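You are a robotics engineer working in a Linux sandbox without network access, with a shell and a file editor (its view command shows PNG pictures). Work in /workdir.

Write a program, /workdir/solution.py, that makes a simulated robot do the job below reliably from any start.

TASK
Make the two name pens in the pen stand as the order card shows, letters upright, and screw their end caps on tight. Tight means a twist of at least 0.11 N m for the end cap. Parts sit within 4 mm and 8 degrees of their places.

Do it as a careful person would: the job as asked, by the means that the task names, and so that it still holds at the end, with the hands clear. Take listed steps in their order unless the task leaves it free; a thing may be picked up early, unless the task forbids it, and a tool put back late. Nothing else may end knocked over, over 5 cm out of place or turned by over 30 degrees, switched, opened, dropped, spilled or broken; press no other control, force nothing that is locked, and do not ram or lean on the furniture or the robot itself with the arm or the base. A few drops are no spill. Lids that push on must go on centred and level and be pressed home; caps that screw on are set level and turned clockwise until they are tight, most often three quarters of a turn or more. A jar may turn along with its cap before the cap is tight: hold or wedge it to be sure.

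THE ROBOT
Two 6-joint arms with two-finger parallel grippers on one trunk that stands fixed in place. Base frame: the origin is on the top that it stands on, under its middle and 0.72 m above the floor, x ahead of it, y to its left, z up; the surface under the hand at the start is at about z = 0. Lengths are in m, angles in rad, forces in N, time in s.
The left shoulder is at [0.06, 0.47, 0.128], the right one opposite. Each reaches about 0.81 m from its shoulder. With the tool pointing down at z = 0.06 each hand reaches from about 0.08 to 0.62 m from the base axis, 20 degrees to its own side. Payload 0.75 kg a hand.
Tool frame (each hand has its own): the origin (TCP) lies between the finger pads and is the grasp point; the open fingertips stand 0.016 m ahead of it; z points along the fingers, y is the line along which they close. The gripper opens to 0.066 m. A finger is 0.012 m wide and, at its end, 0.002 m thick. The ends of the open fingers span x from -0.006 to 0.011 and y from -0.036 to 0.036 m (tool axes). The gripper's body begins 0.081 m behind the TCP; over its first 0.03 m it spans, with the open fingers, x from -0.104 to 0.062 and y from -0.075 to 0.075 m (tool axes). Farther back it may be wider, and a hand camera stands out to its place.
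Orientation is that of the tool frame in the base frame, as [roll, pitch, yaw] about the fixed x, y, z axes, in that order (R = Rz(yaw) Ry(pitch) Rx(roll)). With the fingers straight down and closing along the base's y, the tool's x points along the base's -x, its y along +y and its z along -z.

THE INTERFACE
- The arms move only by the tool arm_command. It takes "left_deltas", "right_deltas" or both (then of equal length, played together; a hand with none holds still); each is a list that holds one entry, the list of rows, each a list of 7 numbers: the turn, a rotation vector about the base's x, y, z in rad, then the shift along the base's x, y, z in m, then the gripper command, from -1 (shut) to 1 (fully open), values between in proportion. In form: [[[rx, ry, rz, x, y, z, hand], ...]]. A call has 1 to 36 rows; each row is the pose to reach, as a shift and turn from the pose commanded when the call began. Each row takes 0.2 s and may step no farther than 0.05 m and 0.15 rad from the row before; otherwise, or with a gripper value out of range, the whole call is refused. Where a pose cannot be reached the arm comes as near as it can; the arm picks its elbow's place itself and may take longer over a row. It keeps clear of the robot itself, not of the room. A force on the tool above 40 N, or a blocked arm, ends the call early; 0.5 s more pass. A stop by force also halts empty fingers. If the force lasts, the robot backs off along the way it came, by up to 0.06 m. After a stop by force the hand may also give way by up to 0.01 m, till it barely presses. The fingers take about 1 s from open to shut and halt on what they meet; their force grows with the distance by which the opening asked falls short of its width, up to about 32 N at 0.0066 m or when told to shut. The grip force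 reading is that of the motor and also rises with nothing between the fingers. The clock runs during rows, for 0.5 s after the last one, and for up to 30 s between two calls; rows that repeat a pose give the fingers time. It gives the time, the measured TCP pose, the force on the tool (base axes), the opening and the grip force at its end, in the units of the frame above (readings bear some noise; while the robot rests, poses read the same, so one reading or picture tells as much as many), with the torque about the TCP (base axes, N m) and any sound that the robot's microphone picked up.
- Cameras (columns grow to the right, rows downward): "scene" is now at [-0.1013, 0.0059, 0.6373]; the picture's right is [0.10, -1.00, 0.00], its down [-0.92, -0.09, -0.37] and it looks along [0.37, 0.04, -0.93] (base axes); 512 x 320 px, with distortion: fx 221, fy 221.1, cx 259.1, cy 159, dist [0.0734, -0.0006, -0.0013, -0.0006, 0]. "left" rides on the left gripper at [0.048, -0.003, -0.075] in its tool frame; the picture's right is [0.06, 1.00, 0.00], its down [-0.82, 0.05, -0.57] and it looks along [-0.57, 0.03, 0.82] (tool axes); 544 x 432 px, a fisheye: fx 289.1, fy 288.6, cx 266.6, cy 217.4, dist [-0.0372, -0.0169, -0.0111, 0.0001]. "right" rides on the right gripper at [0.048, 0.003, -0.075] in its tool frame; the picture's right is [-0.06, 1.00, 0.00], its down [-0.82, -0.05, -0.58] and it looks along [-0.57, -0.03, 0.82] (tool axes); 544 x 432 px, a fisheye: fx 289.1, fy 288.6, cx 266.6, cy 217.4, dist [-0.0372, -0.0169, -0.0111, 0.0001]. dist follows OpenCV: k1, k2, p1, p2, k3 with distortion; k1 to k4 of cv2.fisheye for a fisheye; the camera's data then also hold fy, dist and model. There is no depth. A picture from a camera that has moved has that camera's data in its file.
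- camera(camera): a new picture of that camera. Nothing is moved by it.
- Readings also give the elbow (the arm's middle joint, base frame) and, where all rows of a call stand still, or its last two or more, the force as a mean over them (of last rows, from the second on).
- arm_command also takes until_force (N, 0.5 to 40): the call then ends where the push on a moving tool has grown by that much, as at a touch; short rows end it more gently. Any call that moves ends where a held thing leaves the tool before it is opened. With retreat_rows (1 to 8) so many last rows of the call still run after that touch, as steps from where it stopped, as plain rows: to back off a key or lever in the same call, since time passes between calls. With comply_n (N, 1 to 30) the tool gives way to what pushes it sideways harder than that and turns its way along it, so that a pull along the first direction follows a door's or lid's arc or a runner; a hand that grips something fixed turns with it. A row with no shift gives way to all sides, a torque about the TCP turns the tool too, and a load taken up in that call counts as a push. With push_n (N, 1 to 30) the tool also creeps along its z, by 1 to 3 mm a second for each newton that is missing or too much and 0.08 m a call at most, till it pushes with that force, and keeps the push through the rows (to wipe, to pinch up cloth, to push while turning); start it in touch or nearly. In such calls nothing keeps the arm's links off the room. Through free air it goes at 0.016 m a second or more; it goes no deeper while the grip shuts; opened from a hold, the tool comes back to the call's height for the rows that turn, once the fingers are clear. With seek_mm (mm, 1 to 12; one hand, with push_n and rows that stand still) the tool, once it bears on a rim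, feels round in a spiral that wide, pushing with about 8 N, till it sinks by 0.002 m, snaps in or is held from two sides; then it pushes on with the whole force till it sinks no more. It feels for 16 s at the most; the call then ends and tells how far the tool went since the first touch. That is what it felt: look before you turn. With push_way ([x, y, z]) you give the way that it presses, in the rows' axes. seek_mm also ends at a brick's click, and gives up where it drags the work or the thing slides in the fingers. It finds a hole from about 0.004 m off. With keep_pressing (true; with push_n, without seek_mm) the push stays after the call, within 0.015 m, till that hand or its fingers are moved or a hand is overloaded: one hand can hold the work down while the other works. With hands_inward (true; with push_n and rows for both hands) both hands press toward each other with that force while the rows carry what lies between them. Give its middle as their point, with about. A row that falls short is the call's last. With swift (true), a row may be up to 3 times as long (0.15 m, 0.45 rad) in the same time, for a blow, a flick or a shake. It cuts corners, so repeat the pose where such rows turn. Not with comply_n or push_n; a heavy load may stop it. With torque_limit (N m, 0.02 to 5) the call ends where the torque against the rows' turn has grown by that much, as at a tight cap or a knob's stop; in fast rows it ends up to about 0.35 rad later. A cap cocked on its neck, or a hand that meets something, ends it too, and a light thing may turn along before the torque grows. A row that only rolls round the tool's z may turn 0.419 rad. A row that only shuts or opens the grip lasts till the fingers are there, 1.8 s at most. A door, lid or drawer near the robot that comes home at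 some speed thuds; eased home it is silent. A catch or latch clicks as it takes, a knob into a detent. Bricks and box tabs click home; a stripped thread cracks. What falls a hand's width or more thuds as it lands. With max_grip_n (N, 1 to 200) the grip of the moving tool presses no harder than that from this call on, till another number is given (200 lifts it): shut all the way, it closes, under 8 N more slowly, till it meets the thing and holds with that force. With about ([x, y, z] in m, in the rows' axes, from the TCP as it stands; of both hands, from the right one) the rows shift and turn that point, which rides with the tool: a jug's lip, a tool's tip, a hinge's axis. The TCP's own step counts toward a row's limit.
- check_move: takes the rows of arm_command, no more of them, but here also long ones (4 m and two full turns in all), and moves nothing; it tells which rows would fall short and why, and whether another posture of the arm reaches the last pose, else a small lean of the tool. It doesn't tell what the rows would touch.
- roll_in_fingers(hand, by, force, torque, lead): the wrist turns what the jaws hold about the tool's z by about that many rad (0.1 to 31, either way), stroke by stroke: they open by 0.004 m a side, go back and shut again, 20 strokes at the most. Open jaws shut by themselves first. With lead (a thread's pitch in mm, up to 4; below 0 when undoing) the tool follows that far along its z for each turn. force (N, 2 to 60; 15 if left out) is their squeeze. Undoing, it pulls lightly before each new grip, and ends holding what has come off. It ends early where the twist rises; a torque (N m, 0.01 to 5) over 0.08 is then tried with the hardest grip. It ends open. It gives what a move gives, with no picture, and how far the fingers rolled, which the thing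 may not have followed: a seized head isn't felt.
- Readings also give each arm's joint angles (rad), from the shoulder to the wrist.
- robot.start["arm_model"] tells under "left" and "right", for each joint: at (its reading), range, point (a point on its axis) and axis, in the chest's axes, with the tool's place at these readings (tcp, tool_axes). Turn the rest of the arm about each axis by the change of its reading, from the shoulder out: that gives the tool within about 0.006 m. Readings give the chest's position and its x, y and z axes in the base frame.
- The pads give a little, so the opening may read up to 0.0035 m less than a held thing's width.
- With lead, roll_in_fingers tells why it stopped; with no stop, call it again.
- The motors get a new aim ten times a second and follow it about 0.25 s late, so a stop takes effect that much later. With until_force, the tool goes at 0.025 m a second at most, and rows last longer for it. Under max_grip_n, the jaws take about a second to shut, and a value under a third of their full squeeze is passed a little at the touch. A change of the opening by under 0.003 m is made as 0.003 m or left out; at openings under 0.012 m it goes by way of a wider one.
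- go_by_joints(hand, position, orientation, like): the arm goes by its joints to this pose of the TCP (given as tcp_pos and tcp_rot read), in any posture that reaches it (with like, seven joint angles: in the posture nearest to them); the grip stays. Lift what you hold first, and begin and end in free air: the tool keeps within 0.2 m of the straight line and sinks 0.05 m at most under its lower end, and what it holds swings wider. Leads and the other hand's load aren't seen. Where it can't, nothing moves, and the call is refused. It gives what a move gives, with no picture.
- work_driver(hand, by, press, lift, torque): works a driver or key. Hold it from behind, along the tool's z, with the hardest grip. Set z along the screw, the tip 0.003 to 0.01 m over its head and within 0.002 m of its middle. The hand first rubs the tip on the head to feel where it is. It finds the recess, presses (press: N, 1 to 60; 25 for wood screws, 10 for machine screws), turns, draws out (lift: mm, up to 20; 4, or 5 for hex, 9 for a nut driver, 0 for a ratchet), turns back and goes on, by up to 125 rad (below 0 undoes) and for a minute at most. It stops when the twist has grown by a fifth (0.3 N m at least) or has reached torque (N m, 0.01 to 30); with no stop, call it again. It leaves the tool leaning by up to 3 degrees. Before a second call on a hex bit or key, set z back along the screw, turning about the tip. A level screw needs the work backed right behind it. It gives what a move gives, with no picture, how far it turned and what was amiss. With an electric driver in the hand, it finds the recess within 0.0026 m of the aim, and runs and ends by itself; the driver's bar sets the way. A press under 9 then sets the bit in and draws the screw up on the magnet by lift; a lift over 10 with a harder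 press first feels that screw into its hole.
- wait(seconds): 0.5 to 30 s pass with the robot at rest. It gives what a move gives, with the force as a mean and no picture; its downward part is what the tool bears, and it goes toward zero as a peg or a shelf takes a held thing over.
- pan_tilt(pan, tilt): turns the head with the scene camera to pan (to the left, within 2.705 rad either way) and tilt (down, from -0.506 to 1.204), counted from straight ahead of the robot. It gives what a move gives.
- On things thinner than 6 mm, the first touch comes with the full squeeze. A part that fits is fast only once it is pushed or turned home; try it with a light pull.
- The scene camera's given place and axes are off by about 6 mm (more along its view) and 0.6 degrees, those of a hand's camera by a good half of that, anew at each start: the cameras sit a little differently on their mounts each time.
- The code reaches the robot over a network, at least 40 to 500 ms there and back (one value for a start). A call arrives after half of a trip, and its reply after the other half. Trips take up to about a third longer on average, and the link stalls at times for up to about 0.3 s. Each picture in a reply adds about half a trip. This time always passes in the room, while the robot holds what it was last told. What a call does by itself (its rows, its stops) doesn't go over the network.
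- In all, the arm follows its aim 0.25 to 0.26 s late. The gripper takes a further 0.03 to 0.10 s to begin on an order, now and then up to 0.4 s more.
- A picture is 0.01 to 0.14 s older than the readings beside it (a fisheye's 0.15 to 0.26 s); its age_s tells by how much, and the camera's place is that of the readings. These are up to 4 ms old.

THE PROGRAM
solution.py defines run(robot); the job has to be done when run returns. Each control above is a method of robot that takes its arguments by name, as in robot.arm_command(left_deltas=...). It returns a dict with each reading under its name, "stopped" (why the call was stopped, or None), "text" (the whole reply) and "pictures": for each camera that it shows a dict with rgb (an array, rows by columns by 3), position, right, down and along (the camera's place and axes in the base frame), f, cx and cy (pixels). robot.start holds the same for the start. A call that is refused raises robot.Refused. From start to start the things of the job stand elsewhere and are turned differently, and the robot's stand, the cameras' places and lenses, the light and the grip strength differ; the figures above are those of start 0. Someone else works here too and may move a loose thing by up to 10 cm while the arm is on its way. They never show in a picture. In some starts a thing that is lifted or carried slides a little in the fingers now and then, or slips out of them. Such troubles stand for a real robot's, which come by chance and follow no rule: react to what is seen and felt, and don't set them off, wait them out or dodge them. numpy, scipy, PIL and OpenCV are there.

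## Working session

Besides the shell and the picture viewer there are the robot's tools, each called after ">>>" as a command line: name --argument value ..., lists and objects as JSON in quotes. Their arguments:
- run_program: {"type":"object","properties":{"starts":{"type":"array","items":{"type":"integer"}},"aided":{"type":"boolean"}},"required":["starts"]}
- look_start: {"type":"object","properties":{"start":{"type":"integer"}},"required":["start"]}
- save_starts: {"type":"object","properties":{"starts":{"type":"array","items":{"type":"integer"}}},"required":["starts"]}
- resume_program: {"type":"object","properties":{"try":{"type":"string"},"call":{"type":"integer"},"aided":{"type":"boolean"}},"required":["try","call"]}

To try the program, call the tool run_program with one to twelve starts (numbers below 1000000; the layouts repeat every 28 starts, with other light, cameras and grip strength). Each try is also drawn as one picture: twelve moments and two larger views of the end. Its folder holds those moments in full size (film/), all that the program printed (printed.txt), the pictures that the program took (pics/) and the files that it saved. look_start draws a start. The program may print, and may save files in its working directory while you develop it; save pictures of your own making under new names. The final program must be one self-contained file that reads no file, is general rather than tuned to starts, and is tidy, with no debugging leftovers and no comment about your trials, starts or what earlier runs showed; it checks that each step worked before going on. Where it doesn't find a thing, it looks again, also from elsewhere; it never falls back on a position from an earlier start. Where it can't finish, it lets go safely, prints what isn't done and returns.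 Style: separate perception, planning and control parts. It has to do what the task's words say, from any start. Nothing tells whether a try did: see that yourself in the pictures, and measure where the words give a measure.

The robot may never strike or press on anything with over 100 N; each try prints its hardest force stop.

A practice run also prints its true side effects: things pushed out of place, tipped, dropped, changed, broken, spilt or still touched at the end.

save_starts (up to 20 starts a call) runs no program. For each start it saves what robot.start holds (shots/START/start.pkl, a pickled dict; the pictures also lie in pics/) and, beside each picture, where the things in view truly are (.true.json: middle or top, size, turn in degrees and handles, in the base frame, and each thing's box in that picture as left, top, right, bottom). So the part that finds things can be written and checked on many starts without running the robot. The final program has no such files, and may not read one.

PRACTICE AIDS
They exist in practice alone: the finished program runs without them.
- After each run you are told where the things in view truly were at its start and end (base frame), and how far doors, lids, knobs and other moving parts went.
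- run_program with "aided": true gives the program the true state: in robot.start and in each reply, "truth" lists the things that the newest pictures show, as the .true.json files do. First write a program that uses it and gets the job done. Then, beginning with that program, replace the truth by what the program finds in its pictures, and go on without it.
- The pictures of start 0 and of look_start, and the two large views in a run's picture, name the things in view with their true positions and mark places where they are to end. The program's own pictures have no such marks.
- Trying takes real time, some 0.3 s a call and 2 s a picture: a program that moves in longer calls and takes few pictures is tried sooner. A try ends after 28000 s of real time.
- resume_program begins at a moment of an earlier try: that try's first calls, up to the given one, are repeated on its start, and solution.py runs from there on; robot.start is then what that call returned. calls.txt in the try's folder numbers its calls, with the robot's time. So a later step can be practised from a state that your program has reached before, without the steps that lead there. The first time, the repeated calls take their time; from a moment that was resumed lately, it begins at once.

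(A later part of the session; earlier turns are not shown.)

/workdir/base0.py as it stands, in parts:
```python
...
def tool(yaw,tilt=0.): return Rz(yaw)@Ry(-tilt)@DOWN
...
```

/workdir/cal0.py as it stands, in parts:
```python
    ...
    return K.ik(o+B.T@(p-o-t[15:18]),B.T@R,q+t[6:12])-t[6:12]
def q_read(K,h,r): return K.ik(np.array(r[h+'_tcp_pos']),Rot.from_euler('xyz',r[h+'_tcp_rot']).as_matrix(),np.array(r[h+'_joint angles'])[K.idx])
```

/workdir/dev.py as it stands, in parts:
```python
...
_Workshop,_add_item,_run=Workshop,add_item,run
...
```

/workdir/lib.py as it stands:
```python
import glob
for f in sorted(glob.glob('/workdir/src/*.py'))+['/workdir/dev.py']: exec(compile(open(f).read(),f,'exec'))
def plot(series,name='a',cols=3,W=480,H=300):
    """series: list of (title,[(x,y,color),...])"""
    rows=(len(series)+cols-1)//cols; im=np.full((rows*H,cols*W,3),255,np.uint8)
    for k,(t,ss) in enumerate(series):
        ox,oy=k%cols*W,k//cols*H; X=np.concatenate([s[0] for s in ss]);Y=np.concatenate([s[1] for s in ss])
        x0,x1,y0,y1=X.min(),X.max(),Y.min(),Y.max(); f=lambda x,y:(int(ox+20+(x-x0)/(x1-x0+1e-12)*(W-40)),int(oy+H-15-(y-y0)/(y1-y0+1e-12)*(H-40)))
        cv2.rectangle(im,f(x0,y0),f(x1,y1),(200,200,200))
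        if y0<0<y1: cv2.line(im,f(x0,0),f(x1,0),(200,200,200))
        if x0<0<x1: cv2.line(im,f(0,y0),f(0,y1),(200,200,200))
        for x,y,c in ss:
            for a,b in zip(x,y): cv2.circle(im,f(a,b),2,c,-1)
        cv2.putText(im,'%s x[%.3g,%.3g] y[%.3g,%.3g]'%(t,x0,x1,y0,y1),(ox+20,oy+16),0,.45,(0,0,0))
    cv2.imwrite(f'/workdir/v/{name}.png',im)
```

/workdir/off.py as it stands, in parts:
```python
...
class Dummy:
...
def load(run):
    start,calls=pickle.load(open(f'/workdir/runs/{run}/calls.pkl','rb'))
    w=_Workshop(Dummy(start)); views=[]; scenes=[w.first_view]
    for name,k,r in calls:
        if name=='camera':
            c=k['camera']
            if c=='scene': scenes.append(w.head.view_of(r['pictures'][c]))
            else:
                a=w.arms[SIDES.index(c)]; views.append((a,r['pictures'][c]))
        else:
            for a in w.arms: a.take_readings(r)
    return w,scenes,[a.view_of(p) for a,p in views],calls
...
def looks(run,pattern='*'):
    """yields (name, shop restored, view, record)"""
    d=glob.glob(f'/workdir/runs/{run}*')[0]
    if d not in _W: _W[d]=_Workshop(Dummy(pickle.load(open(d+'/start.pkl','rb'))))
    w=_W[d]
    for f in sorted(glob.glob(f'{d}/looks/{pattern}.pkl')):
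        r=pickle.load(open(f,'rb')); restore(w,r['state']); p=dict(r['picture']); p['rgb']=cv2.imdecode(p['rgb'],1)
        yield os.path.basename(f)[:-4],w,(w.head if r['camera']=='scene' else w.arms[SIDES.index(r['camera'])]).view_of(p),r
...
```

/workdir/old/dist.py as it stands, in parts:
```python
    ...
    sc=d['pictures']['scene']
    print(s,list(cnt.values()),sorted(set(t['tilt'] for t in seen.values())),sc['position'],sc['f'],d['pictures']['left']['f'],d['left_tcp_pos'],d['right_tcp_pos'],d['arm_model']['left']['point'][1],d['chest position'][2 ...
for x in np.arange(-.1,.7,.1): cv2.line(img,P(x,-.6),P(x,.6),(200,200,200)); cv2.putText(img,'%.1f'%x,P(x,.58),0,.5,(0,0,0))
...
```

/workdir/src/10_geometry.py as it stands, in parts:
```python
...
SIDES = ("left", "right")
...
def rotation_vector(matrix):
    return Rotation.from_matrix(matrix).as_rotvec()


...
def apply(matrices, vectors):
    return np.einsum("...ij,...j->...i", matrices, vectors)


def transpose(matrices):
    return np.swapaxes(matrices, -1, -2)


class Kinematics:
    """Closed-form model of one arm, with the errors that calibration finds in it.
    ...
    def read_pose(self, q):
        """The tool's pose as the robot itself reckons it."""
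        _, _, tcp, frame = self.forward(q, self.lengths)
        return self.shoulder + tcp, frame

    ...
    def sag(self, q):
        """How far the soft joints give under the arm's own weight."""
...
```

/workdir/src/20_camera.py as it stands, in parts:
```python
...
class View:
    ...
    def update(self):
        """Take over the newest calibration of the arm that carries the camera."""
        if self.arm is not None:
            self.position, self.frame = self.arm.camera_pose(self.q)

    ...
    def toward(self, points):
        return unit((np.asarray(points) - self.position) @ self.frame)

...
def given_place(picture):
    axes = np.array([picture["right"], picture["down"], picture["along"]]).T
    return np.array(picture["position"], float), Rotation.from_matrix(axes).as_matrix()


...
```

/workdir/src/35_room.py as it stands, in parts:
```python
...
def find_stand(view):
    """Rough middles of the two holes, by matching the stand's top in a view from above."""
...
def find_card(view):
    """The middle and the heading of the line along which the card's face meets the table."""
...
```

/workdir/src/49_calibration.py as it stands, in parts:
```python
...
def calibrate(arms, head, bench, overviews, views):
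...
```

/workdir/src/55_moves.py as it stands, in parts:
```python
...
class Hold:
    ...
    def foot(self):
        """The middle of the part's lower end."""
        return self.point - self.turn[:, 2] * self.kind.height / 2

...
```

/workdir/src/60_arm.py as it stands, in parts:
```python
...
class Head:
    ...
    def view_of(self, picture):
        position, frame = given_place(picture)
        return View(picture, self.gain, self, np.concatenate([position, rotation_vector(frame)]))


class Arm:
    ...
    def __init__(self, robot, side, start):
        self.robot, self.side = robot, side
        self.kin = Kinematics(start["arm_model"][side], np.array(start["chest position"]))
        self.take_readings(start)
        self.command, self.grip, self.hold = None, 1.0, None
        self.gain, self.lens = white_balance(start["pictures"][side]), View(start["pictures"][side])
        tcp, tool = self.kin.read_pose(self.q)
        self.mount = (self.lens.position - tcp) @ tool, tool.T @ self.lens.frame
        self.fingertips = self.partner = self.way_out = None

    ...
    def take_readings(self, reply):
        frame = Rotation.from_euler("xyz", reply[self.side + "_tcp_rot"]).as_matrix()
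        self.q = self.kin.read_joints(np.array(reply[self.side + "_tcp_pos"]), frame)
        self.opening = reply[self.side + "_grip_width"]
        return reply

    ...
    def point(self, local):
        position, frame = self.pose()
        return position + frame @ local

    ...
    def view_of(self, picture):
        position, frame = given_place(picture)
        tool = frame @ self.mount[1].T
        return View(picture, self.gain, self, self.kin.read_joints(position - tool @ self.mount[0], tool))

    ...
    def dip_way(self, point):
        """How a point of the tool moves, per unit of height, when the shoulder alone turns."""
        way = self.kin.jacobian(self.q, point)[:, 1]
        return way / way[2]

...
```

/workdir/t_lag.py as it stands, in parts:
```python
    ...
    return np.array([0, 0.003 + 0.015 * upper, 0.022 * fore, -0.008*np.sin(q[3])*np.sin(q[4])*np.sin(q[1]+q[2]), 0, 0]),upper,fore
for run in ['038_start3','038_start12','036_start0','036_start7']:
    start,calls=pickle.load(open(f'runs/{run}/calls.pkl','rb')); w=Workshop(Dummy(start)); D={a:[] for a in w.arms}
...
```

>>> run_program --starts '[2,3,7]'

```text
start 2: the program ran to its end; ended at 497 s after 317 calls; force stops 0; side effects: none; picture: runs/040_start2/film.png
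truly, at the start (base frame, m): teal pen middle [0.302, -0.265, 0.006], turned 180.0 degrees; letter bead middle [0.365, 0.041, 0.008], turned 6.0 degrees; letter bead middle [0.287, 0.193, 0.008], turned -123.0 degrees; letter bead middle [0.274, 0.147, 0.008], turned -139.0 degrees; letter bead middle [0.163, 0.142, 0.008], turned 24.0 degrees; letter bead middle [0.362, 0.081, 0.008], turned 112.0 degrees; letter bead middle [0.38, -0.049, 0.008], turned -133.0 degrees; pink round bead middle [0.123, -0.031, 0.007], turned 83.0 degrees; purple pen middle [0.376, -0.255, 0.006], turned -179.0 degrees; yellow round bead middle [0.435, 0.027, 0.011], turned 15.0 degrees; letter bead middle [0.336, 0.289, 0.008], turned 173.0 degrees; letter bead middle [0.108, 0.288, 0.008], turned -69.0 degrees; letter bead middle [0.405, 0.157, 0.008], turned 41.0 degrees; letter bead middle [0.275, -0.134, 0.008], turned -150.0 degrees; yellow round bead middle [0.448, -0.118, 0.011], turned 35.0 degrees; end cap middle [0.105, -0.269, 0.007], turned 154.0 degrees
truly, at the end (base frame, m): teal pen middle [0.268, 0.045, 0.099], turned 164.0 degrees; letter bead middle [0.269, 0.045, 0.092], turned 2.0 degrees; letter bead middle [0.268, 0.045, 0.107], turned -84.0 degrees; letter bead middle [0.267, 0.044, 0.136], turned -89.0 degrees; letter bead middle [0.268, 0.044, 0.122], turned -89.0 degrees; letter bead middle [0.266, 0.044, 0.151], turned -177.0 degrees; letter bead middle [0.38, -0.049, 0.008], turned -133.0 degrees; pink round bead middle [0.123, -0.031, 0.007], turned 83.0 degrees; purple pen middle [0.376, -0.255, 0.006], turned -179.0 degrees; yellow round bead middle [0.435, 0.027, 0.011], turned 15.0 degrees; letter bead middle [0.336, 0.289, 0.008], turned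 173.0 degrees; letter bead middle [0.108, 0.288, 0.008], turned -69.0 degrees; letter bead middle [0.405, 0.157, 0.008], turned 41.0 degrees; letter bead middle [0.275, -0.134, 0.008], turned -150.0 degrees; yellow round bead middle [0.448, -0.118, 0.011], turned 35.0 degrees; end cap middle [0.105, -0.269, 0.007], turned 154.0 degrees
letter bead B: the letter bead is not where it was
letter bead B: the letter bead is not where it was
letter bead P: the letter bead is not where it was
letter bead P: the letter bead is not where it was
letter bead P: the letter bead is not where it was
letter bead P: the letter bead is not where it was
Traceback (most recent call last):
  File "solution.py", line 2079, in run
    try: _run(spy)
         ~~~~^^^^^
  File "solution.py", line 2026, in run
    add_item(shop, pen, item)
    ~~~~~~~~^^^^^^^^^^^^^^^^^
  File "solution.py", line 2071, in add_item
    return _add_item(shop,pen,item)
  File "solution.py", line 2015, in add_item
    raise Trouble(f"the {name_of(item)} could not be put in its place")
<run_path>.Trouble: the letter bead P could not be put in its place

calls 317 t 497.3 real 401

start 3: the program ran to its end; ended at 761 s after 578 calls; force stops 0; side effects: none; picture: runs/040_start3/film.png
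truly, at the start (base frame, m): teal pen middle [0.16, -0.124, 0.006], turned 158.0 degrees; letter bead middle [0.197, 0.517, 0.008], turned 28.0 degrees; letter bead middle [0.366, 0.292, 0.008], turned 151.0 degrees; letter bead middle [0.416, 0.495, 0.008], turned 88.0 degrees; letter bead middle [0.329, 0.127, 0.008], turned -16.0 degrees; letter bead middle [0.106, 0.342, 0.008], turned 19.0 degrees; letter bead middle [0.131, 0.044, 0.008], turned 68.0 degrees; pink round bead middle [0.031, -0.211, 0.007], turned 7.0 degrees; purple pen middle [0.282, -0.136, 0.006], turned 173.0 degrees; yellow round bead middle [0.196, -0.281, 0.011], turned -52.0 degrees; letter bead middle [0.324, 0.288, 0.008], turned 96.0 degrees; letter bead middle [0.105, 0.09, 0.008], turned 17.0 degrees; letter bead middle [0.071, 0.285, 0.008], turned -16.0 degrees; letter bead middle [0.289, 0.11, 0.008], turned -54.0 degrees; yellow round bead middle [0.055, -0.071, 0.011], turned -103.0 degrees; end cap middle [0.152, -0.286, 0.007], turned -67.0 degrees
truly, at the end (base frame, m): teal pen middle [0.22, 0.145, 0.099], turned -91.0 degrees; letter bead middle [0.197, 0.517, 0.008], turned 28.0 degrees; letter bead middle [0.366, 0.292, 0.008], turned 151.0 degrees; letter bead middle [0.416, 0.495, 0.008], turned 88.0 degrees; letter bead middle [0.329, 0.127, 0.008], turned -16.0 degrees; letter bead middle [0.106, 0.342, 0.008], turned 19.0 degrees; letter bead middle [0.131, 0.044, 0.008], turned 68.0 degrees; pink round bead middle [0.031, -0.211, 0.007], turned 7.0 degrees; purple pen middle [0.282, -0.136, 0.006], turned 173.0 degrees; yellow round bead middle [0.196, -0.281, 0.011], turned -52.0 degrees; letter bead middle [0.324, 0.288, 0.008], turned 96.0 degrees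; letter bead middle [0.105, 0.09, 0.008], turned 17.0 degrees; letter bead middle [0.071, 0.285, 0.008], turned -16.0 degrees; letter bead middle [0.289, 0.11, 0.008], turned -54.0 degrees; yellow round bead middle [0.055, -0.071, 0.011], turned -103.0 degrees; end cap middle [0.152, -0.286, 0.007], turned -67.0 degrees
teal pen: the barrel is not to be seen over its hole
teal pen: the barrel does not go into its hole
^^^^^^^^^^^^^^^^^^^^^^^^^^^^^^^^^^^^^^^^^^^^^^^
  File "solution.py", line 1504, in play
    self.send(np.column_stack([rotation_vector(frames @ frame.T), positions - origin]), **options)
    ~~~~~~~~~^^^^^^^^^^^^^^^^^^^^^^^^^^^^^^^^^^^^^^^^^^^^^^^^^^^^^^^^^^^^^^^^^^^^^^^^^^^^^^^^^^^^^
  File "solution.py", line 1483, in send
    reply = self.take_readings(self.robot.arm_command(**{self.side + "_deltas": [rows.tolist()]}, **options))
                               ~~~~~~~~~~~~~~~~~~~~~~^^^^^^^^^^^^^^^^^^^^^^^^^^^^^^^^^^^^^^^^^^^^^^^^^^^^^^^
  File "solution.py", line 2044, in f
    r=getattr(s.r,name)(**k); DEV.n+=1; DEV.t=r.get('t',DEV.t)
           ~~~~~~~~~~~~^^
Refused: row 1 steps farther than a row can; nothing moved

calls 577 t 760.4 real 653

start 7: the program ran to its end; ended at 452 s after 307 calls; force stops 0; side effects: none; picture: runs/040_start7/film.png
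truly, at the start (base frame, m): teal pen middle [0.306, -0.164, 0.006], turned -179.0 degrees; letter bead middle [0.375, 0.207, 0.008], turned -78.0 degrees; letter bead middle [0.198, 0.241, 0.008], turned -144.0 degrees; letter bead middle [0.203, 0.353, 0.008], turned -101.0 degrees; letter bead middle [0.163, 0.395, 0.008], turned -119.0 degrees; letter bead middle [0.39, 0.254, 0.008], turned 63.0 degrees; letter bead middle [0.177, 0.025, 0.008], turned -164.0 degrees; pink round bead middle [0.382, 0.027, 0.007], turned 150.0 degrees; purple pen middle [0.388, -0.241, 0.006], turned -159.0 degrees; yellow round bead middle [0.042, -0.157, 0.011], turned -137.0 degrees; letter bead middle [0.269, 0.393, 0.008], turned 18.0 degrees; letter bead middle [0.391, 0.422, 0.008], turned -35.0 degrees; letter bead middle [0.32, 0.215, 0.008], turned -156.0 degrees; letter bead middle [0.186, 0.089, 0.008], turned 139.0 degrees; yellow round bead middle [0.064, -0.06, 0.011], turned -161.0 degrees; end cap middle [0.25, -0.071, 0.007], turned -155.0 degrees
truly, at the end (base frame, m): teal pen middle [0.27, 0.095, 0.099], turned 137.0 degrees; letter bead middle [0.375, 0.207, 0.008], turned -78.0 degrees; letter bead middle [0.269, 0.095, 0.122], turned 91.0 degrees; letter bead middle [0.163, 0.395, 0.008], turned -119.0 degrees; letter bead middle [0.177, 0.025, 0.008], turned -164.0 degrees; pink round bead middle [0.382, 0.027, 0.007], turned 150.0 degrees; purple pen middle [0.388, -0.241, 0.006], turned -159.0 degrees; yellow round bead middle [0.042, -0.157, 0.011], turned -137.0 degrees; letter bead middle [0.269, 0.393, 0.008], turned 18.0 degrees; letter bead middle [0.391, 0.422, 0.008], turned -35.0 degrees; letter bead middle [0.32, 0.215, 0.008],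 turned -156.0 degrees; letter bead middle [0.186, 0.089, 0.008], turned 139.0 degrees; yellow round bead middle [0.064, -0.06, 0.011], turned -161.0 degrees; end cap middle [0.25, -0.071, 0.007], turned -155.0 degrees; end cap middle [0.241, -0.26, 0.007], turned 50.0 degrees
^^^^^^^^^^^^^^^^^^^^^^^^^^^^^^^^^^^^^^^^^^^^^^^
  File "solution.py", line 1504, in play
    self.send(np.column_stack([rotation_vector(frames @ frame.T), positions - origin]), **options)
    ~~~~~~~~~^^^^^^^^^^^^^^^^^^^^^^^^^^^^^^^^^^^^^^^^^^^^^^^^^^^^^^^^^^^^^^^^^^^^^^^^^^^^^^^^^^^^^
  File "solution.py", line 1483, in send
    reply = self.take_readings(self.robot.arm_command(**{self.side + "_deltas": [rows.tolist()]}, **options))
                               ~~~~~~~~~~~~~~~~~~~~~~^^^^^^^^^^^^^^^^^^^^^^^^^^^^^^^^^^^^^^^^^^^^^^^^^^^^^^^
  File "solution.py", line 2044, in f
    r=getattr(s.r,name)(**k); DEV.n+=1; DEV.t=r.get('t',DEV.t)
           ~~~~~~~~~~~~^^
Refused: row 1 steps farther than a row can; nothing moved

calls 306 t 452.1 real 375
```

```bash
cd /workdir && grep -v "hold\|grip\|low" runs/040_start2/log.txt | sed 's/letter bead//' | cut -c1-90 | grep -v "inspect  0.[89]"; echo; grep -v "inspect" runs/040_start3/log.txt | awk 'NR<14||(NR>16&&NR<24)||NR>48' | cut -c1-100; echo; grep -v "hold\|grip\|low\|inspect" runs/040_start7/log.txt | sed 's/letter bead//' | cut -c1-90
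```

```text
55 ===== teal pen teal pen t 104
55 plan teal pen right 1.7 [0.309, -0.315, 0.005] None
57 inspect teal pen 0.59 [0.7 0.5 0. ]
59 inspect teal pen 0.58 [-0.3 -0.2  0. ]
67 inspect teal pen 0.58 [ 0.  -0.1  0. ]
75 barrel [ 0.3  0.  28.3] [-0.6  0.4  0. ] [ 0.6 -0.  26.6]
78 barrel [-0.4  2.1 10.2] [-0.1 -0.4  0. ] [-0.3  1.4  9.5]
85 barrel [0.2 0.1 0.6] [ 0.8 -0.7  0. ] [0.4 0.2 1.7]
86 dip [-0.5 -0.3 -6.1]
88 in [ -1.2   0.5 -22.4]
91 ===== teal pen  E t 158
91 plan  E right 1.3 [0.37, 0.041, 0.008] None
109 tip 0.67 [  0.6  -1.4 147.3] [-0.1 -0.2  0.2]
113 over [-0.6 -0.4  3.2]
114 dip [ 0.1  0.7 -4.7]
120 ===== teal pen  L t 197
120 plan  L left 1.1 [0.291, 0.193, 0.007] None
138 tip 0.59 [ -0.6   0.9 146.6] [ 0.5 -0.5 -0.4]
143 over [-0.1  0.1  3.9]
144 dip [ 0.9 -1.4 -6.4]
150 ===== teal pen  B t 234
150 plan  B left 1.0 [0.167, 0.141, 0.008] None
154 inspect  0.78 [-0.2  0.3  0. ]
158 inspect  0.72 [0.5 0.1 0. ]
165 plan  B left 1.0 [0.167, 0.142, 0.007] None
169 inspect  0.77 [-0.2  0.1  0. ]
173 inspect  0.71 [0.6 0.3 0. ]
180 plan  B left 1.0 [0.168, 0.142, 0.008] None
184 inspect  0.76 [-0.1 -0.1  0. ]
188 inspect  0.72 [0.5 0.4 0. ]
197 tip 0.60 [  1.2   0.3 146. ] [-0.2  0.3 -0.2]
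199 over [0.1 0.7 2.7]
200 dip [ 0.8  0.  -9.4]
206 ===== teal pen  B t 321
206 plan  B left 1.0 [0.279, 0.147, 0.008] None
210 inspect  0.77 [-0.2 -0.1  0. ]
214 inspect  0.74 [-0.3 -0.6  0. ]
223 tip 0.63 [  3.1   0.1 146.8] [-0.   0.2  0.3]
225 over [0.1 0.8 3.9]
226 dip [ 0.7 -0.3 -7.1]
232 ===== teal pen  E t 349
232 plan  E left 1.1 [0.367, 0.082, 0.008] None
240 inspect  0.79 [-0.3 -1.1  0. ]
249 tip 0.61 [  6.    0.3 146.8] [ 0.2 -0.2 -0.8]
251 over [-0.2  0.   4.1]
252 dip [ 0.5 -0.7 -8.4]
258 ===== teal pen  P t 377
258 plan  P right 1.1 [0.385, -0.049, 0.008] None
261 inspect  0.78 [ 1.6 -0.6  0. ]
263 inspect  0.71 [ 0.1 -0.7  0. ]
271 plan  P right 1.1 [0.386, -0.049, 0.008] None
273 inspect  0.77 [ 0.9 -0.4  0. ]
275 inspect  0.72 [-0.1 -0.5  0. ]
280 inspect  0.72 [-0.1  0.6  0. ]
288 plan  P right 1.1 [0.386, -0.049, 0.008] None
290 inspect  0.77 [ 1.5 -0.2  0. ]
292 inspect  0.70 [-0.2 -0.3  0. ]
300 plan  P right 1.1 [0.386, -0.048, 0.007] None
302 inspect  0.75 [ 1.2 -1.2  0. ]
304 inspect  0.73 [ 0.1 -0.1  0. ]
309 inspect  0.72 [-0.1  0.4  0. ]

52 ===== teal pen teal pen t 114
52 plan teal pen right 1.8 [0.142, -0.167, 0.006] None
64 grip 0.0115 [ 0.1 -0.6  1.6]
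71 barrel [ 0.5  0.2 29.2] [-0.7  0.1  0. ] [ 0.4  1.5 27.3]
74 barrel [ 1.1  1.  10.2] [ 0.3 -0.2  0. ] [ 1.1  1.  10.2]
78 barrel [0.2 2.  4.4] [ 0.6 -0.8  0. ] [0.  2.1 4.3]
82 barrel [0.1 2.3 4. ] [ 1.2 -1.4  0. ] [0.2 2.2 4.1]
87 barrel [0.1 2.3 3.9] [ 1.7 -1.1  0. ] [0.1 2.3 3.8]
88 dip [-0.4  1.1  0.5]
101 barrel [0.7 0.4 1.4] [ 3.6 -0.1  0. ] [0.1 1.7 2.4]
107 barrel [-0.2  2.   1.7] [ 3.7 -1.1  0. ] [-0.3  2.   2.6]
111 barrel [-0.3  2.   4.5] [ 3.9 -1.1  0. ] [-0.1  1.8  4.5]
112 dip [-0.4  0.9  0.6]
139 dip [0.1 0.4 1.1]
152 barrel [0.4 1.8 1.9] [ 7.2 -2.9  0. ] [0.2 2.  2.6]
158 barrel [0.2 2.2 2.5] [ 6.8 -3.8  0. ] [0.1 2.3 3.4]
166 barrel [0.3 2.6 2.5] [ 8.  -3.7  0. ] [0.4 2.5 2.2]
167 dip [-0.1  1.8  1.3]
173 barrel [0.3 0.7 2. ] [ 9.6 -2.8  0. ] [-0.6  2.   2.7]
179 barrel [-0.1  1.9  3. ] [ 9.4 -2.5  0. ] [-0.3  2.   3.5]
346 barrel [0.9 2.4 3.6] [ 8.   0.2 -0. ] [0.8 2.3 3.7]
347 dip [0.6 1.5 1.4]
360 barrel [-0.6  0.9  2.4] [ 8.5 -0.7  0. ] [-1.2  1.8  2.3]
364 barrel [-0.1  1.2  2.6] [ 8.3 -0.9  0. ] [-0.2  1.5  3.5]
371 barrel [-0.7  1.9  2.2] [ 8.8 -0.9  0. ] [-0.6  1.8  2.5]
372 dip [-0.4  1.1  1.5]
383 barrel [1.  0.7 2.1] [ 8.9 -0.9  0. ] [0.7 1.4 2.7]
388 barrel [0.6 1.3 2.2] [ 9.2 -0.8  0. ] [0.7 1.3 2.9]
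396 barrel [0.6 1.3 1.8] [ 9.3 -1.1  0. ] [0.7 1.4 1.9]
397 dip [-0.1 -0.  -2.1]
404 barrel [0.5 1.9 3.3] [ 9.3 -2.1  0. ] [0.1 2.7 2.9]
416 barrel [0.8 2.6 3.8] [ 9.6 -2.   0. ] [0.5 2.5 3.3]
423 barrel [-0.5  2.2  1.2] [ 9.8 -2.3  0. ] [-0.1  2.1  2.7]
424 dip [-0.5  2.1  1.6]
437 barrel [-0.1  0.8  3.9] [ 9.5 -2.3  0. ] [-0.6  1.1  3.7]
449 barrel [-0.7  1.   2.9] [ 8.1 -3.3  0. ] [-0.8  0.9  2.7]
456 barrel [-0.5  1.9  4. ] [ 9.6 -2.2  0. ] [-0.2  1.6  4.1]
457 dip [-1.1 -0.2 -1.2]
467 plan teal pen right 1.8 [0.099, -0.203, 0.006] None
476 grip 0.0115 [-0.3 -0.3  1.3]
484 barrel [ 0.8 -0.2 26.5] [ 0.   0.3 -0. ] [ 0.7  0.9 27.1]
487 barrel [ 1.2  0.5 11.2] [-0.1  0.   0. ] [ 1.2  0.4 11.5]
494 barrel [-0.2  1.3  3. ] [ 0.7 -1.4  0. ] [-0.2  1.4  3.1]
501 barrel [0.3 1.3 1.9] [ 1.2 -1.6  0. ] [0.3 1.4 2. ]
508 barrel [0.2 1.7 3. ] [ 0.8 -1.   0. ] [0.1 1.6 3.2]
509 dip [-0.   0.3  0.1]
518 barrel [-0.1  1.8  2.2] [ 1.7 -1.6  0. ] [-0.2  2.2  2.1]
524 barrel [-0.3  1.9  0.2] [ 1.7 -1.3  0. ] [-0.3  1.7  2.1]
529 barrel [-0.1  1.6  2.8] [ 1.8 -1.5  0. ] [-0.1  1.8  2.7]
530 dip [0.1 0.3 0.2]
543 barrel [-0.2  1.   0.4] [ 2.7 -1.8  0. ] [-0.3  1.1  1.8]
555 barrel [0.  1.2 4.2] [ 3.1 -2.2  0. ] [0.  1.4 3.8]
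564 barrel [-0.1  1.3  3.9] [ 3.5 -2.7  0. ] [-0.2  1.2  3.4]
565 dip [ 0.3 -1.6 -5.3]
567 in [  1.   -1.3 -23.3]
570 ===== teal pen letter bead E t 733
570 plan letter bead E left 1.7 [0.196, 0.519, 0.008] None

52 ===== teal pen teal pen t 116
52 plan teal pen right 1.8 [0.308, -0.213, 0.006] None
69 barrel [-0.9  1.7 26.1] [-0.6  0.3  0. ] [-1.4  1.2 26.4]
72 barrel [-1.7  0.7 10.1] [-0.1 -0.5  0. ] [-1.8  1.6 10.5]
84 barrel [-0.5  1.2  2.9] [ 0.8  0.5 -0. ] [-0.8  1.1  3.1]
91 barrel [-0.9  0.9  1.1] [ 0.6  0.4 -0. ] [-1.1  0.8  2.1]
103 barrel [-1.1  0.9  1.3] [ 0.4  0.2 -0. ] [-0.7  1.   2.4]
104 dip [ 0.3  0.8 -0.2]
117 barrel [-1.1  1.5  3.6] [ 0.2 -0.3  0. ] [-1.   1.7  3.7]
129 barrel [-0.7  2.   1.6] [ 0.3 -0.3  0. ] [-0.7  2.   2.4]
134 barrel [-0.9  1.4  4.1] [ 0.7 -0.7  0. ] [-1.   1.5  4.1]
135 dip [ 0.6  0.8 -0.1]
148 barrel [-1.   0.6  0. ] [ 0.6 -0.9  0. ] [-1.1  0.8  1.7]
152 barrel [-0.7  0.7  1.6] [ 0.6 -1.   0. ] [-0.4  0.6  2.7]
160 barrel [-0.5  0.5  1.2] [ 0.8 -1.2  0. ] [-0.4  0.5  2.5]
161 dip [ 0.7  0.2 -0.5]
174 barrel [-0.3  0.3 -0.1] [ 1.5 -0.7  0. ] [-0.4  0.5  0.8]
186 barrel [ 0.2  0.4 -5.3] [ 1.1 -2.2  0. ] [ 0.3  0.4 -4.1]
198 barrel [ 0.4 -0.1 -0.5] [ 0.4 -4.2  0. ] [-0.2 -0.2 -3.3]
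199 dip [  0.5  -0.7 -10.8]
201 in [  1.4  -0.1 -22.8]
204 ===== teal pen  E t 309
204 plan  E left 1.0 [0.393, 0.254, 0.007] None
222 tip 0.60 [ -0.5  -0.4 146.1] [ 0.1 -0.  -0.3]
232 over [0.1 0.2 3.3]
233 dip [ 1.  -1.3 -7.6]
239 ===== teal pen  L t 356
239 plan  L left 1.0 [0.201, 0.241, 0.008] None
256 tip 0.60 [ -0.1  -0.2 146.5] [ 0.2 -0.1 -0.8]
257 over [-0.4  0.5  2.5]
258 dip [ 0.3 -1.  -8.6]
264 ===== teal pen  B t 392
264 plan  B left 1.1 [0.206, 0.353, 0.007] None
283 tip 0.60 [  0.1   1.  146. ] [-0.1  0.1  0. ]
287 over [-0.6  0.8  4.3]
288 dip [ 1.1 -0.2 -7.9]
294 ===== teal pen  B t 436
294 plan  B left 3.3 [0.167, 0.395, 0.008] None
```

```bash
cd /workdir && cat > t.py <<'E'
from off import *
np.set_printoptions(precision=1)
for run in ('040_start3','040_start7'):
  for n,w,v,r in list(looks(run,'*measure_right*'))[:9]:
    a=v.arm; foot=a.hold.foot(); p0=a.point(foot); q0=a.q; a.q=v.q
    print(n[:4],'q',(q0*1e3).round().astype(int),'view-q',(v.q-q0)*1e3,'defl',(q0-a.command-a.kin.sag(q0))*1e3,(a.point(foot)-p0)*1e3,a.dip_way(foot)*10)
E
python3 t.py; grep -c . runs/040_start3/calls.txt
```

```text
0070 q [ 1088   767  1152  1083   943 -1521] view-q [  4.6 -67.7  54.9  20.4 -30.3 -83.1] defl [-0.2  0.2 -0.3 -0.1  1.5  0.1] [ 0.7 -0.1 24. ] [ 0.5  0.7 10. ]
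0073 q [ 1093   699  1207  1103   913 -1605] view-q [  0.4  31.7   3.6  14.4 -11.1 -27.7] defl [  4.4 -67.2  54.5  20.3 -28.7 -83. ] [  0.6   0.8 -19. ] [ 0.6  1.  10. ]
0077 q [ 1093   731  1211  1118   902 -1632] view-q [ 1.2 15.1 -7.7  3.8 -0.1 12.3] defl [   4.8  -35.6   58.2   34.6  -39.9 -110.7] [-1.1  1.1 -5.9] [ 0.7  1.1 10. ]
0081 q [ 1094   746  1203  1121   902 -1620] view-q [-0.3  3.3 -6.2 -3.3  3.3  9.1] defl [  6.  -20.6  50.5  38.5 -40.  -98.4] [ 0.   0.2 -0.2] [ 0.7  1.1 10. ]
0086 q [ 1094   749  1197  1118   905 -1611] view-q [  0.8   3.   -8.9 -12.5   4.9   9.2] defl [  5.7 -17.3  44.3  35.1 -36.7 -89.3] [-0.  -0.  -0.3] [ 0.7  1.1 10. ]
0100 q [ 1095   752  1188  1106   910 -1602] view-q [  1.5   9.8 -24.7 -33.   15.3  28.5] defl [  6.5 -14.3  35.4  22.6 -31.8 -80.1] [ 0.  -0.6 -1.5] [ 0.7  1.1 10. ]
0106 q [ 1096   762  1163  1073   925 -1573] view-q [ 0.1  7.2 -9.7  6.7  3.3 17.8] defl [  8.   -4.6  10.7 -10.4 -16.5 -51.6] [-1.   1.6  0.2] [ 0.7  1.1 10. ]
0110 q [ 1096   769  1153  1079   929 -1555] view-q [-0.3 -0.8 -7.  -9.1  5.2 17. ] defl [  8.1   2.5   1.   -3.6 -13.1 -33.8] [ 0.1 -0.3  1.9] [ 0.7  1.1 10. ]
0124 q [ 1096   769  1146  1070   934 -1538] view-q [  2.2  11.2 -26.4 -39.6  13.2  39.5] defl [  7.8   1.7  -6.1 -12.6  -7.9 -16.7] [ 0.6 -1.1 -2.9] [ 0.7  1.1 10. ]
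0068 q [ 1500   732  1230 -1160  1142  1780] view-q [ 19.7 -57.8  58.3 -98.5  -1.6  27.1] defl [-0.3 13.6 -3.9  1.9  2.9 -4.2] [-1.1  0.9 29.9] [ 0.  1. 10.]
0071 q [ 1520   674  1289 -1259  1141  1807] view-q [ -0.5  20.7  12.1  -6.7 -14.7  22.8] defl [ 19.4 -43.9  54.3 -96.8   1.3  22.9] [ -0.9  -0.1 -15.6] [ 0.   1.3 10. ]
0083 q [ 1519   695  1301 -1266  1126  1830] view-q [  2.1  19.3  -3.  -16.9   3.3   0.4] defl [  18.9  -23.2   66.5 -103.4  -13.5   45.6] [ 0.9  0.4 -7.1] [ 0.   1.4 10. ]
0090 q [ 1521   714  1298 -1283  1129  1830] view-q [ 0.7  2.7 -4.3  7.1  5.3  3.8] defl [  21.    -4.    63.6 -120.3  -10.2   46. ] [-0.6 -0.4 -1. ] [ 0.   1.4 10. ]
0102 q [ 1522   717  1293 -1275  1134  1834] view-q [ -2.2   0.8  -9.4  14.3   1.3 -12.7] defl [  21.7   -1.3   59.3 -113.2   -4.9   49.8] [0.2 0.1 0.4] [ 0.   1.4 10. ]
0116 q [ 1520   717  1284 -1261  1136  1821] view-q [  1.1   7.7 -19.5  10.2  16.4   3.5] defl [ 19.4  -0.6  49.8 -98.9  -3.6  37.2] [0.1 0.8 1.3] [ 0.   1.4 10. ]
0128 q [ 1521   725  1264 -1251  1152  1825] view-q [-1.7  3.4 -5.2  5.4 -2.2 -8.3] defl [ 20.5   7.   30.3 -88.7  12.9  40.6] [ 0.3  0.4 -1.3] [ 0.   1.4 10. ]
0133 q [ 1519   728  1259 -1245  1150  1817] view-q [ -0.3   0.1 -11.5  15.3   8.4 -16.1] defl [ 18.8  10.4  25.1 -83.3  10.6  32.3] [-0.4 -0.6  1.7] [ 0.   1.4 10. ]
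0147 q [ 1519   729  1248 -1230  1158  1800] view-q [  1.   12.8 -18.9  13.2  19.7   4.9] defl [ 18.5  10.5  13.6 -68.1  19.   16.2] [-0.2 -0.7 -2.3] [ 0.   1.4 10. ]
577
```

```bash
cd /workdir && sed -i 's/list(looks(run,\(.*\)))\[:9\]/itertools.islice(looks(run,\1),9)/' t.py && python3 t.py
```

```text
0070 q [ 1091   696  1216  1109   914 -1612] view-q [ 2.1  3.2 -8.9 -5.5 -1.2  7.4] defl [  0.6 -11.5  -6.5  -6.5  -0.1   8.6] [0.  1.5 0.6] [ 0.5  0.7 10. ]
0073 q [ 1091   727  1222  1127   901 -1643] view-q [  2.2   3.9 -11.6  -9.    0.8  10.7] defl [-3.8 -8.8 -2.6  4.5  4.4 -4.3] [0.  1.5 0.6] [ 0.6  1.  10. ]
0077 q [ 1092   741  1216  1129   902 -1630] view-q [  2.4   4.8 -12.7  -7.3   0.3  10.2] defl [ 0.3 -2.5  0.9 -1.1 -0.4  1.1] [-0.1  1.9  0.7] [ 0.7  1.1 10. ]
0081 q [ 1091   746  1207  1126   907 -1621] view-q [  2.7   3.5 -10.3  -7.8  -1.4   9.8] defl [-0.3 -0.5 -1.5  0.9  1.  -0.2] [-0.1  1.7  0.6] [ 0.7  1.1 10. ]
0086 q [ 1093   748  1200  1113   910 -1612] view-q [  2.2   4.6 -11.9  -7.4  -0.3  10.2] defl [-0.2  0.9 -1.8  0.4  2.1  0.6] [0.1 1.8 0.5] [ 0.7  1.1 10. ]
0100 q [ 1094   757  1176  1081   926 -1584] view-q [  2.6   5.  -12.4  -8.6  -0.5  11. ] defl [-0.  -0.8  0.4 -3.4  0.5  2.1] [0.1 1.8 0.3] [ 0.7  1.1 10. ]
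0106 q [ 1094   765  1164  1087   929 -1565] view-q [  2.5   4.3 -11.   -8.    0.1   9.5] defl [-0.3  0.2 -0.5  1.2  0.7  2. ] [-0.1  1.5  0.3] [ 0.7  1.1 10. ]
0110 q [ 1094   766  1157  1079   934 -1550] view-q [  2.6   2.9 -10.5  -9.1  -0.   11.2] defl [-0.6 -1.2 -1.1  0.1  1.2  4.6] [-0.1  1.4  0.8] [ 0.7  1.1 10. ]
0124 q [ 1096   776  1130  1037   947 -1507] view-q [  2.1   4.1 -10.3  -6.6   0.3   8.2] defl [ 0.2 -0.1  0.1 -2.6  0.1  0.8] [0.  1.4 0.3] [ 0.7  1.1 10. ]
0068 q [ 1519   673  1292 -1261  1139  1810] view-q [ 0.7  0.6 -3.2  2.   1.3 -3. ] defl [ 2.5 -8.3 -6.5  1.1  1.7  1.4] [-0.4  0.4  0.5] [ 0.  1. 10.]
0071 q [ 1518   695  1303 -1268  1126  1833] view-q [ 1.  -0.6 -2.5  2.5  0.3 -3.4] defl [ 2.8 -8.9 -6.5  1.1 -0.3 -1.5] [-0.7  0.5  0.8] [ 0.   1.3 10. ]
0083 q [ 1521   714  1301 -1286  1127  1835] view-q [ 0.8 -0.3 -3.8  3.9  1.8 -4.5] defl [ 0.   0.3 -0.6  0.1 -1.7 -0.3] [-0.5  0.3  0.9] [ 0.   1.4 10. ]
0090 q [ 1520   716  1297 -1279  1132  1838] view-q [ 1.8  0.1 -4.1  3.4  2.3 -3.7] defl [-0.3  1.5  0.8  0.4 -1.8 -0.4] [-1.1  0.6  0.8] [ 0.   1.4 10. ]
0102 q [ 1519   718  1286 -1262  1135  1823] view-q [ 0.8 -0.3 -2.3  0.4  0.3 -1.9] defl [ 0.  -0.2 -0.1  2.  -1.  -0.2] [-0.4  0.6  0.9] [ 0.   1.4 10. ]
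0116 q [ 1520   724  1268 -1252  1149  1827] view-q [ 1.2  0.6 -3.7  1.2  3.2 -2. ] defl [-0.2 -0.5 -3.9  3.9 -2.3 -5.9] [-0.4  0.3  0.9] [ 0.   1.4 10. ]
0128 q [ 1518   727  1264 -1247  1147  1819] view-q [ 1.6  1.3 -4.4  1.2  2.8 -2.2] defl [-1.9 -1.  -1.5  3.5 -6.1 -3.1] [-0.7  0.6  0.6] [ 0.   1.4 10. ]
0133 q [ 1518   729  1251 -1232  1158  1803] view-q [ 1.  -0.3 -2.8  1.8  0.4 -3. ] defl [ 0.2 -0.3 -2.8  1.3  1.  -2.8] [-0.7  0.6  0.8] [ 0.   1.4 10. ]
0147 q [ 1519   741  1232 -1219  1176  1807] view-q [ 1.4  0.3 -3.3  1.6  1.8 -2. ] defl [ 0.2  2.1  0.2  1.  -2.1 -0.5] [-0.7  0.6  0.8] [ 0.   1.4 10. ]
```

```bash
cd /workdir && cat > t.py <<'E'
from off import *
np.set_printoptions(precision=2)
for run in ('040_start3','040_start7','040_start2'):
  M={'left':[],'right':[]}
  for n,w,v,r in looks(run,'*t'):
    a=v.arm; tcp,tool=a.kin.read_pose(a.q); p,F=given_place(r['picture'])
    M[a.side].append(np.r_[((p-tcp)@tool)*1e3,rotation_vector(a.mount[1].T@tool.T@F)*1e3,tcp*100,int(n[:4])])
  for a in w.arms:
    m=np.array(M[a.side]); print(run,a.side,len(m),'start',a.mount[0]*1e3,'tour',m[:12,:6].mean(0),m[:12,:6].std(0),'later',m[12:,:6].mean(0),m[12:,:6].std(0))
  if run[-1]=='3': print(m[:16])
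E
python3 t.py
```

```text
040_start3 left 70 start [ 47.12  -2.44 -73.27] tour [ 47.56  -3.12 -73.64   2.04   0.43   1.99] [0.54 0.87 0.6  1.47 1.37 1.03] later [ 47.29  -2.51 -73.28   0.29   0.07   0.06] [0.27 0.34 0.22 0.97 0.38 0.34]
040_start3 right 84 start [ 48.76   3.76 -74.62] tour [ 47.71   2.82 -74.6    1.16   1.07  -0.03] [0.75 0.62 0.44 1.69 1.4  1.07] later [ 47.36   3.15 -73.98   2.16  -0.35  -1.32] [0.27 0.36 0.5  1.04 0.81 0.9 ]
[[ 48.25   3.1  -74.19  -0.13   1.25   0.65  21.13 -23.05  10.46  29.  ]
 [ 48.95   2.61 -73.71  -0.18   2.48  -1.3   20.62 -24.34  14.14  31.  ]
 [ 48.77   2.78 -74.27  -1.26   2.55   1.45  22.03  -0.36  12.18  33.  ]
 [ 48.71   3.2  -74.33   0.33   1.02  -1.26  -1.37 -20.98   8.82  35.  ]
 [ 47.03   2.89 -75.08   2.45  -0.14  -0.74   5.61 -18.28  10.29  37.  ]
 [ 47.61   3.95 -74.72  -1.16   0.4    0.97  27.74 -24.3    9.49  39.  ]
 [ 47.03   3.55 -74.66   0.49  -1.71  -0.75  16.98 -11.77   9.26  41.  ]
 [ 46.84   3.33 -74.51   2.7   -0.71  -1.51  33.35 -18.87  12.3   43.  ]
 [ 47.03   2.48 -74.87   1.97   1.18   1.92  33.72 -51.5   18.64  45.  ]
 [ 47.17   2.22 -75.45   3.82   1.42   0.14  33.99 -22.15  13.67  47.  ]
 [ 47.98   1.71 -74.9    1.12   3.56   0.14  13.53 -18.09   9.09  49.  ]
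 [ 47.12   2.05 -74.55   3.73   1.6   -0.08  34.52 -42.7   14.74  52.  ]
 [ 47.52   3.76 -75.03   1.41  -0.72   0.16  15.67 -14.49   5.04  55.  ]
 [ 47.67   3.89 -74.8    1.38  -0.85   0.48  15.62 -14.72   2.78  57.  ]
 [ 47.67   3.38 -75.02   1.49   0.23  -0.21  15.67 -14.66   1.16  63.  ]
 [ 47.59   3.83 -75.09   0.51  -0.66  -0.42  15.71 -14.57   5.01  66.  ]]
040_start7 left 55 start [ 48.5   -2.34 -73.39] tour [ 47.47  -2.66 -73.97   0.25  -0.39   0.24] [0.57 0.67 0.42 0.68 0.66 0.66] later [ 48.69  -2.66 -73.58   0.1   -0.29   0.09] [0.36 0.51 0.28 0.7  0.88 0.44]
040_start7 right 29 start [ 48.86   2.04 -74.49] tour [ 47.88   3.06 -74.79   0.02  -0.31   0.19] [0.4  0.61 0.4  0.64 0.57 0.79] later [ 48.32   2.8  -75.14   0.37  -0.     0.15] [0.14 0.46 0.36 0.73 0.72 0.66]
040_start2 left 63 start [ 47.58  -3.63 -73.63] tour [ 47.78  -2.89 -73.67   1.58  -1.5    1.19] [0.37 0.39 0.16 0.96 0.8  0.81] later [ 48.01  -2.74 -73.65   1.06  -0.69   1.5 ] [0.34 0.47 0.21 0.92 0.91 0.71]
040_start2 right 50 start [ 46.93   3.23 -74.68] tour [ 48.08   3.06 -74.47   0.47  -0.15   0.58] [0.47 0.49 0.35 0.66 0.43 0.35] later [ 47.9    2.54 -74.56   0.89  -1.12   0.21] [0.37 0.56 0.33 0.93 0.89 0.69]
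```

```bash
cd /workdir && cat > t.py <<'E'
from off import *
from off import _Workshop
np.set_printoptions(precision=2)
for run in ['038_start3','038_start12']:
    start,calls=pickle.load(open(f'runs/{run}/calls.pkl','rb')); w=_Workshop(Dummy(start)); D={a:[] for a in w.arms}
    for name,k,r in calls:
        if name!='camera': last=r; continue
        if k['camera']=='scene': continue
        a=w.arms[SIDES.index(k['camera'])]; a.take_readings(last); J=np.array(last[a.side+'_joint angles'])[Kinematics.JOINTS]*a.kin.signs
        D[a].append((J,a.q,*given_place(r['pictures'][a.side])))
    for a in w.arms:
        J,T,P,F=map(np.array,zip(*D[a])); pj,fj=a.kin.read_pose(J); pt,ft=a.kin.read_pose(T)
        print(run,a.side,'T-J q',((T-J)*1e3).mean(0),((T-J)*1e3).std(0)); print('   T-J pose',((pt-pj)*1e3).std(0),(rotation_vector(ft@transpose(fj))*1e3).std(0))
        for nm,p,f in (('J',pj,fj),('T',pt,ft)):
            m=apply(transpose(f),P-p)*1e3; print('   C in',nm,m.mean(0),m.std(0),(rotation_vector(a.mount[1].T@transpose(f)@F)*1e3).std(0))
print(last['left_joint angles'],last['left_tcp_pos'],last['left_tcp_rot'],last['left_elbow'],r['pictures'].keys(), start['pictures']['left']['position'],start['pictures']['left']['right']); print(start['arm_model']['left'])
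E
python3 t.py
```

```text
038_start3 left T-J q [-0.13 -0.24  0.3   0.2   0.01 -1.  ] [0.94 0.88 0.94 0.75 0.89 1.04]
   T-J pose [0.23 0.21 0.17] [0.87 0.57 1.12]
   C in J [ 47.57  -3.26 -73.5 ] [0.6  0.63 0.27] [0.98 1.1  1.41]
   C in T [ 47.59  -3.15 -73.57] [0.63 0.65 0.33] [1.06 1.31 0.82]
038_start3 right T-J q [ 0.38 -0.26 -0.06  0.49 -0.17  1.2 ] [0.78 0.84 0.47 0.8  1.33 1.63]
   T-J pose [0.23 0.23 0.2 ] [0.99 1.26 1.22]
   C in J [ 48.01   2.77 -74.54] [0.74 0.69 0.69] [1.38 1.06 0.92]
   C in T [ 48.01   2.72 -74.49] [0.7  0.66 0.52] [1.34 1.16 0.79]
038_start12 left T-J q [ 0.23 -0.64  0.17 -0.29  0.23 -0.62] [0.71 0.95 0.65 1.23 0.55 1.19]
   T-J pose [0.14 0.15 0.24] [0.72 1.31 1.  ]
   C in J [ 47.59  -3.2  -73.72] [0.42 0.56 0.34] [1.37 0.78 0.56]
   C in T [ 47.63  -3.12 -73.56] [0.55 0.6  0.31] [1.16 0.65 0.64]
038_start12 right T-J q [ 0.6   0.12 -0.26  0.8  -0.09  0.34] [0.93 0.9  1.01 1.8  1.08 1.45]
   T-J pose [0.28 0.22 0.17] [1.25 1.14 0.69]
   C in J [ 48.02   2.82 -74.32] [0.73 0.68 0.34] [1.11 1.21 1.25]
   C in T [ 48.03   2.79 -74.31] [0.68 0.55 0.33] [0.92 1.26 0.78]
[0.152, -0.452, 0.0, 2.096, 0.0, 1.414, 0.0] [0.2959, 0.4335, 0.2033] [3.142, 0.087, 2.99] [-0.0169, 0.4819, 0.424] dict_keys([]) [0.31 0.21 0.3 ] [-0.06  1.    0.01]
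{'at': [0.71244, 0.13928, 0.0, 1.39749, 0.00035, 1.61949, 0.70913], 'range': [[-3.05433, 3.05433], [-1.81514, 1.22173], [0.0, 0.0], [0.03491, 3.10669], [-3.05433, 3.05433], [-1.8326, 2.19911], [-3.05433, 3.05433]], 'point': [[0.06, 0.47, -0.048], [0.06, 0.47, 0.0], [0.06, 0.47, 0.0], [0.1362, 0.4042, 0.2889], [0.2874, 0.2736, 0.2957], [0.3631, 0.2082, 0.2991], [0.3619, 0.2092, 0.1943]], 'axis': [[0.0, 0.0, -1.0], [0.6537, 0.7568, 0.0], [0.0, 0.0, 0.0], [0.6537, 0.7568, 0.0], [-0.7564, 0.6533, -0.034], [0.6537, 0.7568, -0.0004], [0.0113, -0.0092, 0.9999]], 'slides': [False, False, False, False, False, False, False], 'tcp': [0.3609, 0.2101, 0.0993], 'tool_axes': [[-0.9999, 0.0025, 0.0106], [0.0026, 1.0, 0.0092], [-0.0105, 0.0092, -0.9999]]}
```

```bash
cd /workdir && cat > t.py <<'E'
from off import *
from off import _Workshop
np.set_printoptions(precision=2)
for run in ['038_start3','038_start12']:
  start,calls=pickle.load(open(f'runs/{run}/calls.pkl','rb'))
  for mode in 'CTJM':
    w=_Workshop(Dummy(start)); views=[]; scenes=[w.first_view]
    for name,k,r in calls:
        if name!='camera': last=r; continue
        if k['camera']=='scene': scenes.append(w.head.view_of(r['pictures']['scene'])); continue
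        a=w.arms[SIDES.index(k['camera'])]; a.take_readings(last); J=np.array(last[a.side+'_joint angles'])[Kinematics.JOINTS]*a.kin.signs
        v=a.view_of(r['pictures'][a.side]); v.q={'C':v.q,'T':a.q,'J':J,'M':(J+a.q)/2}[mode]; v.update(); views.append(v)
    b=w.bench; b.card,b.holes=find_card(scenes[1]),find_stand(scenes[1])
    ms=[m for m in calibrate(w.arms,w.head,b,scenes[:2],views[:24]) if m.doubt==1 and m.view.arm is not w.head]
    e=np.array([np.linalg.norm(m.view.toward(m.mark.position)-m.direction)*289 for m in ms]); print(run,mode,len(e),'median %.3f p80 %.3f'%(np.median(e),np.percentile(e,80)),flush=True)
E
python3 t.py
```

```text
038_start3 C 83 median 0.361 p80 0.588
038_start3 T 83 median 0.258 p80 0.430
038_start3 J 83 median 0.315 p80 0.550
038_start3 M 83 median 0.279 p80 0.404
038_start12 C 104 median 0.313 p80 0.466
038_start12 T 105 median 0.248 p80 0.402
038_start12 J 105 median 0.362 p80 0.533
038_start12 M 105 median 0.287 p80 0.406
```

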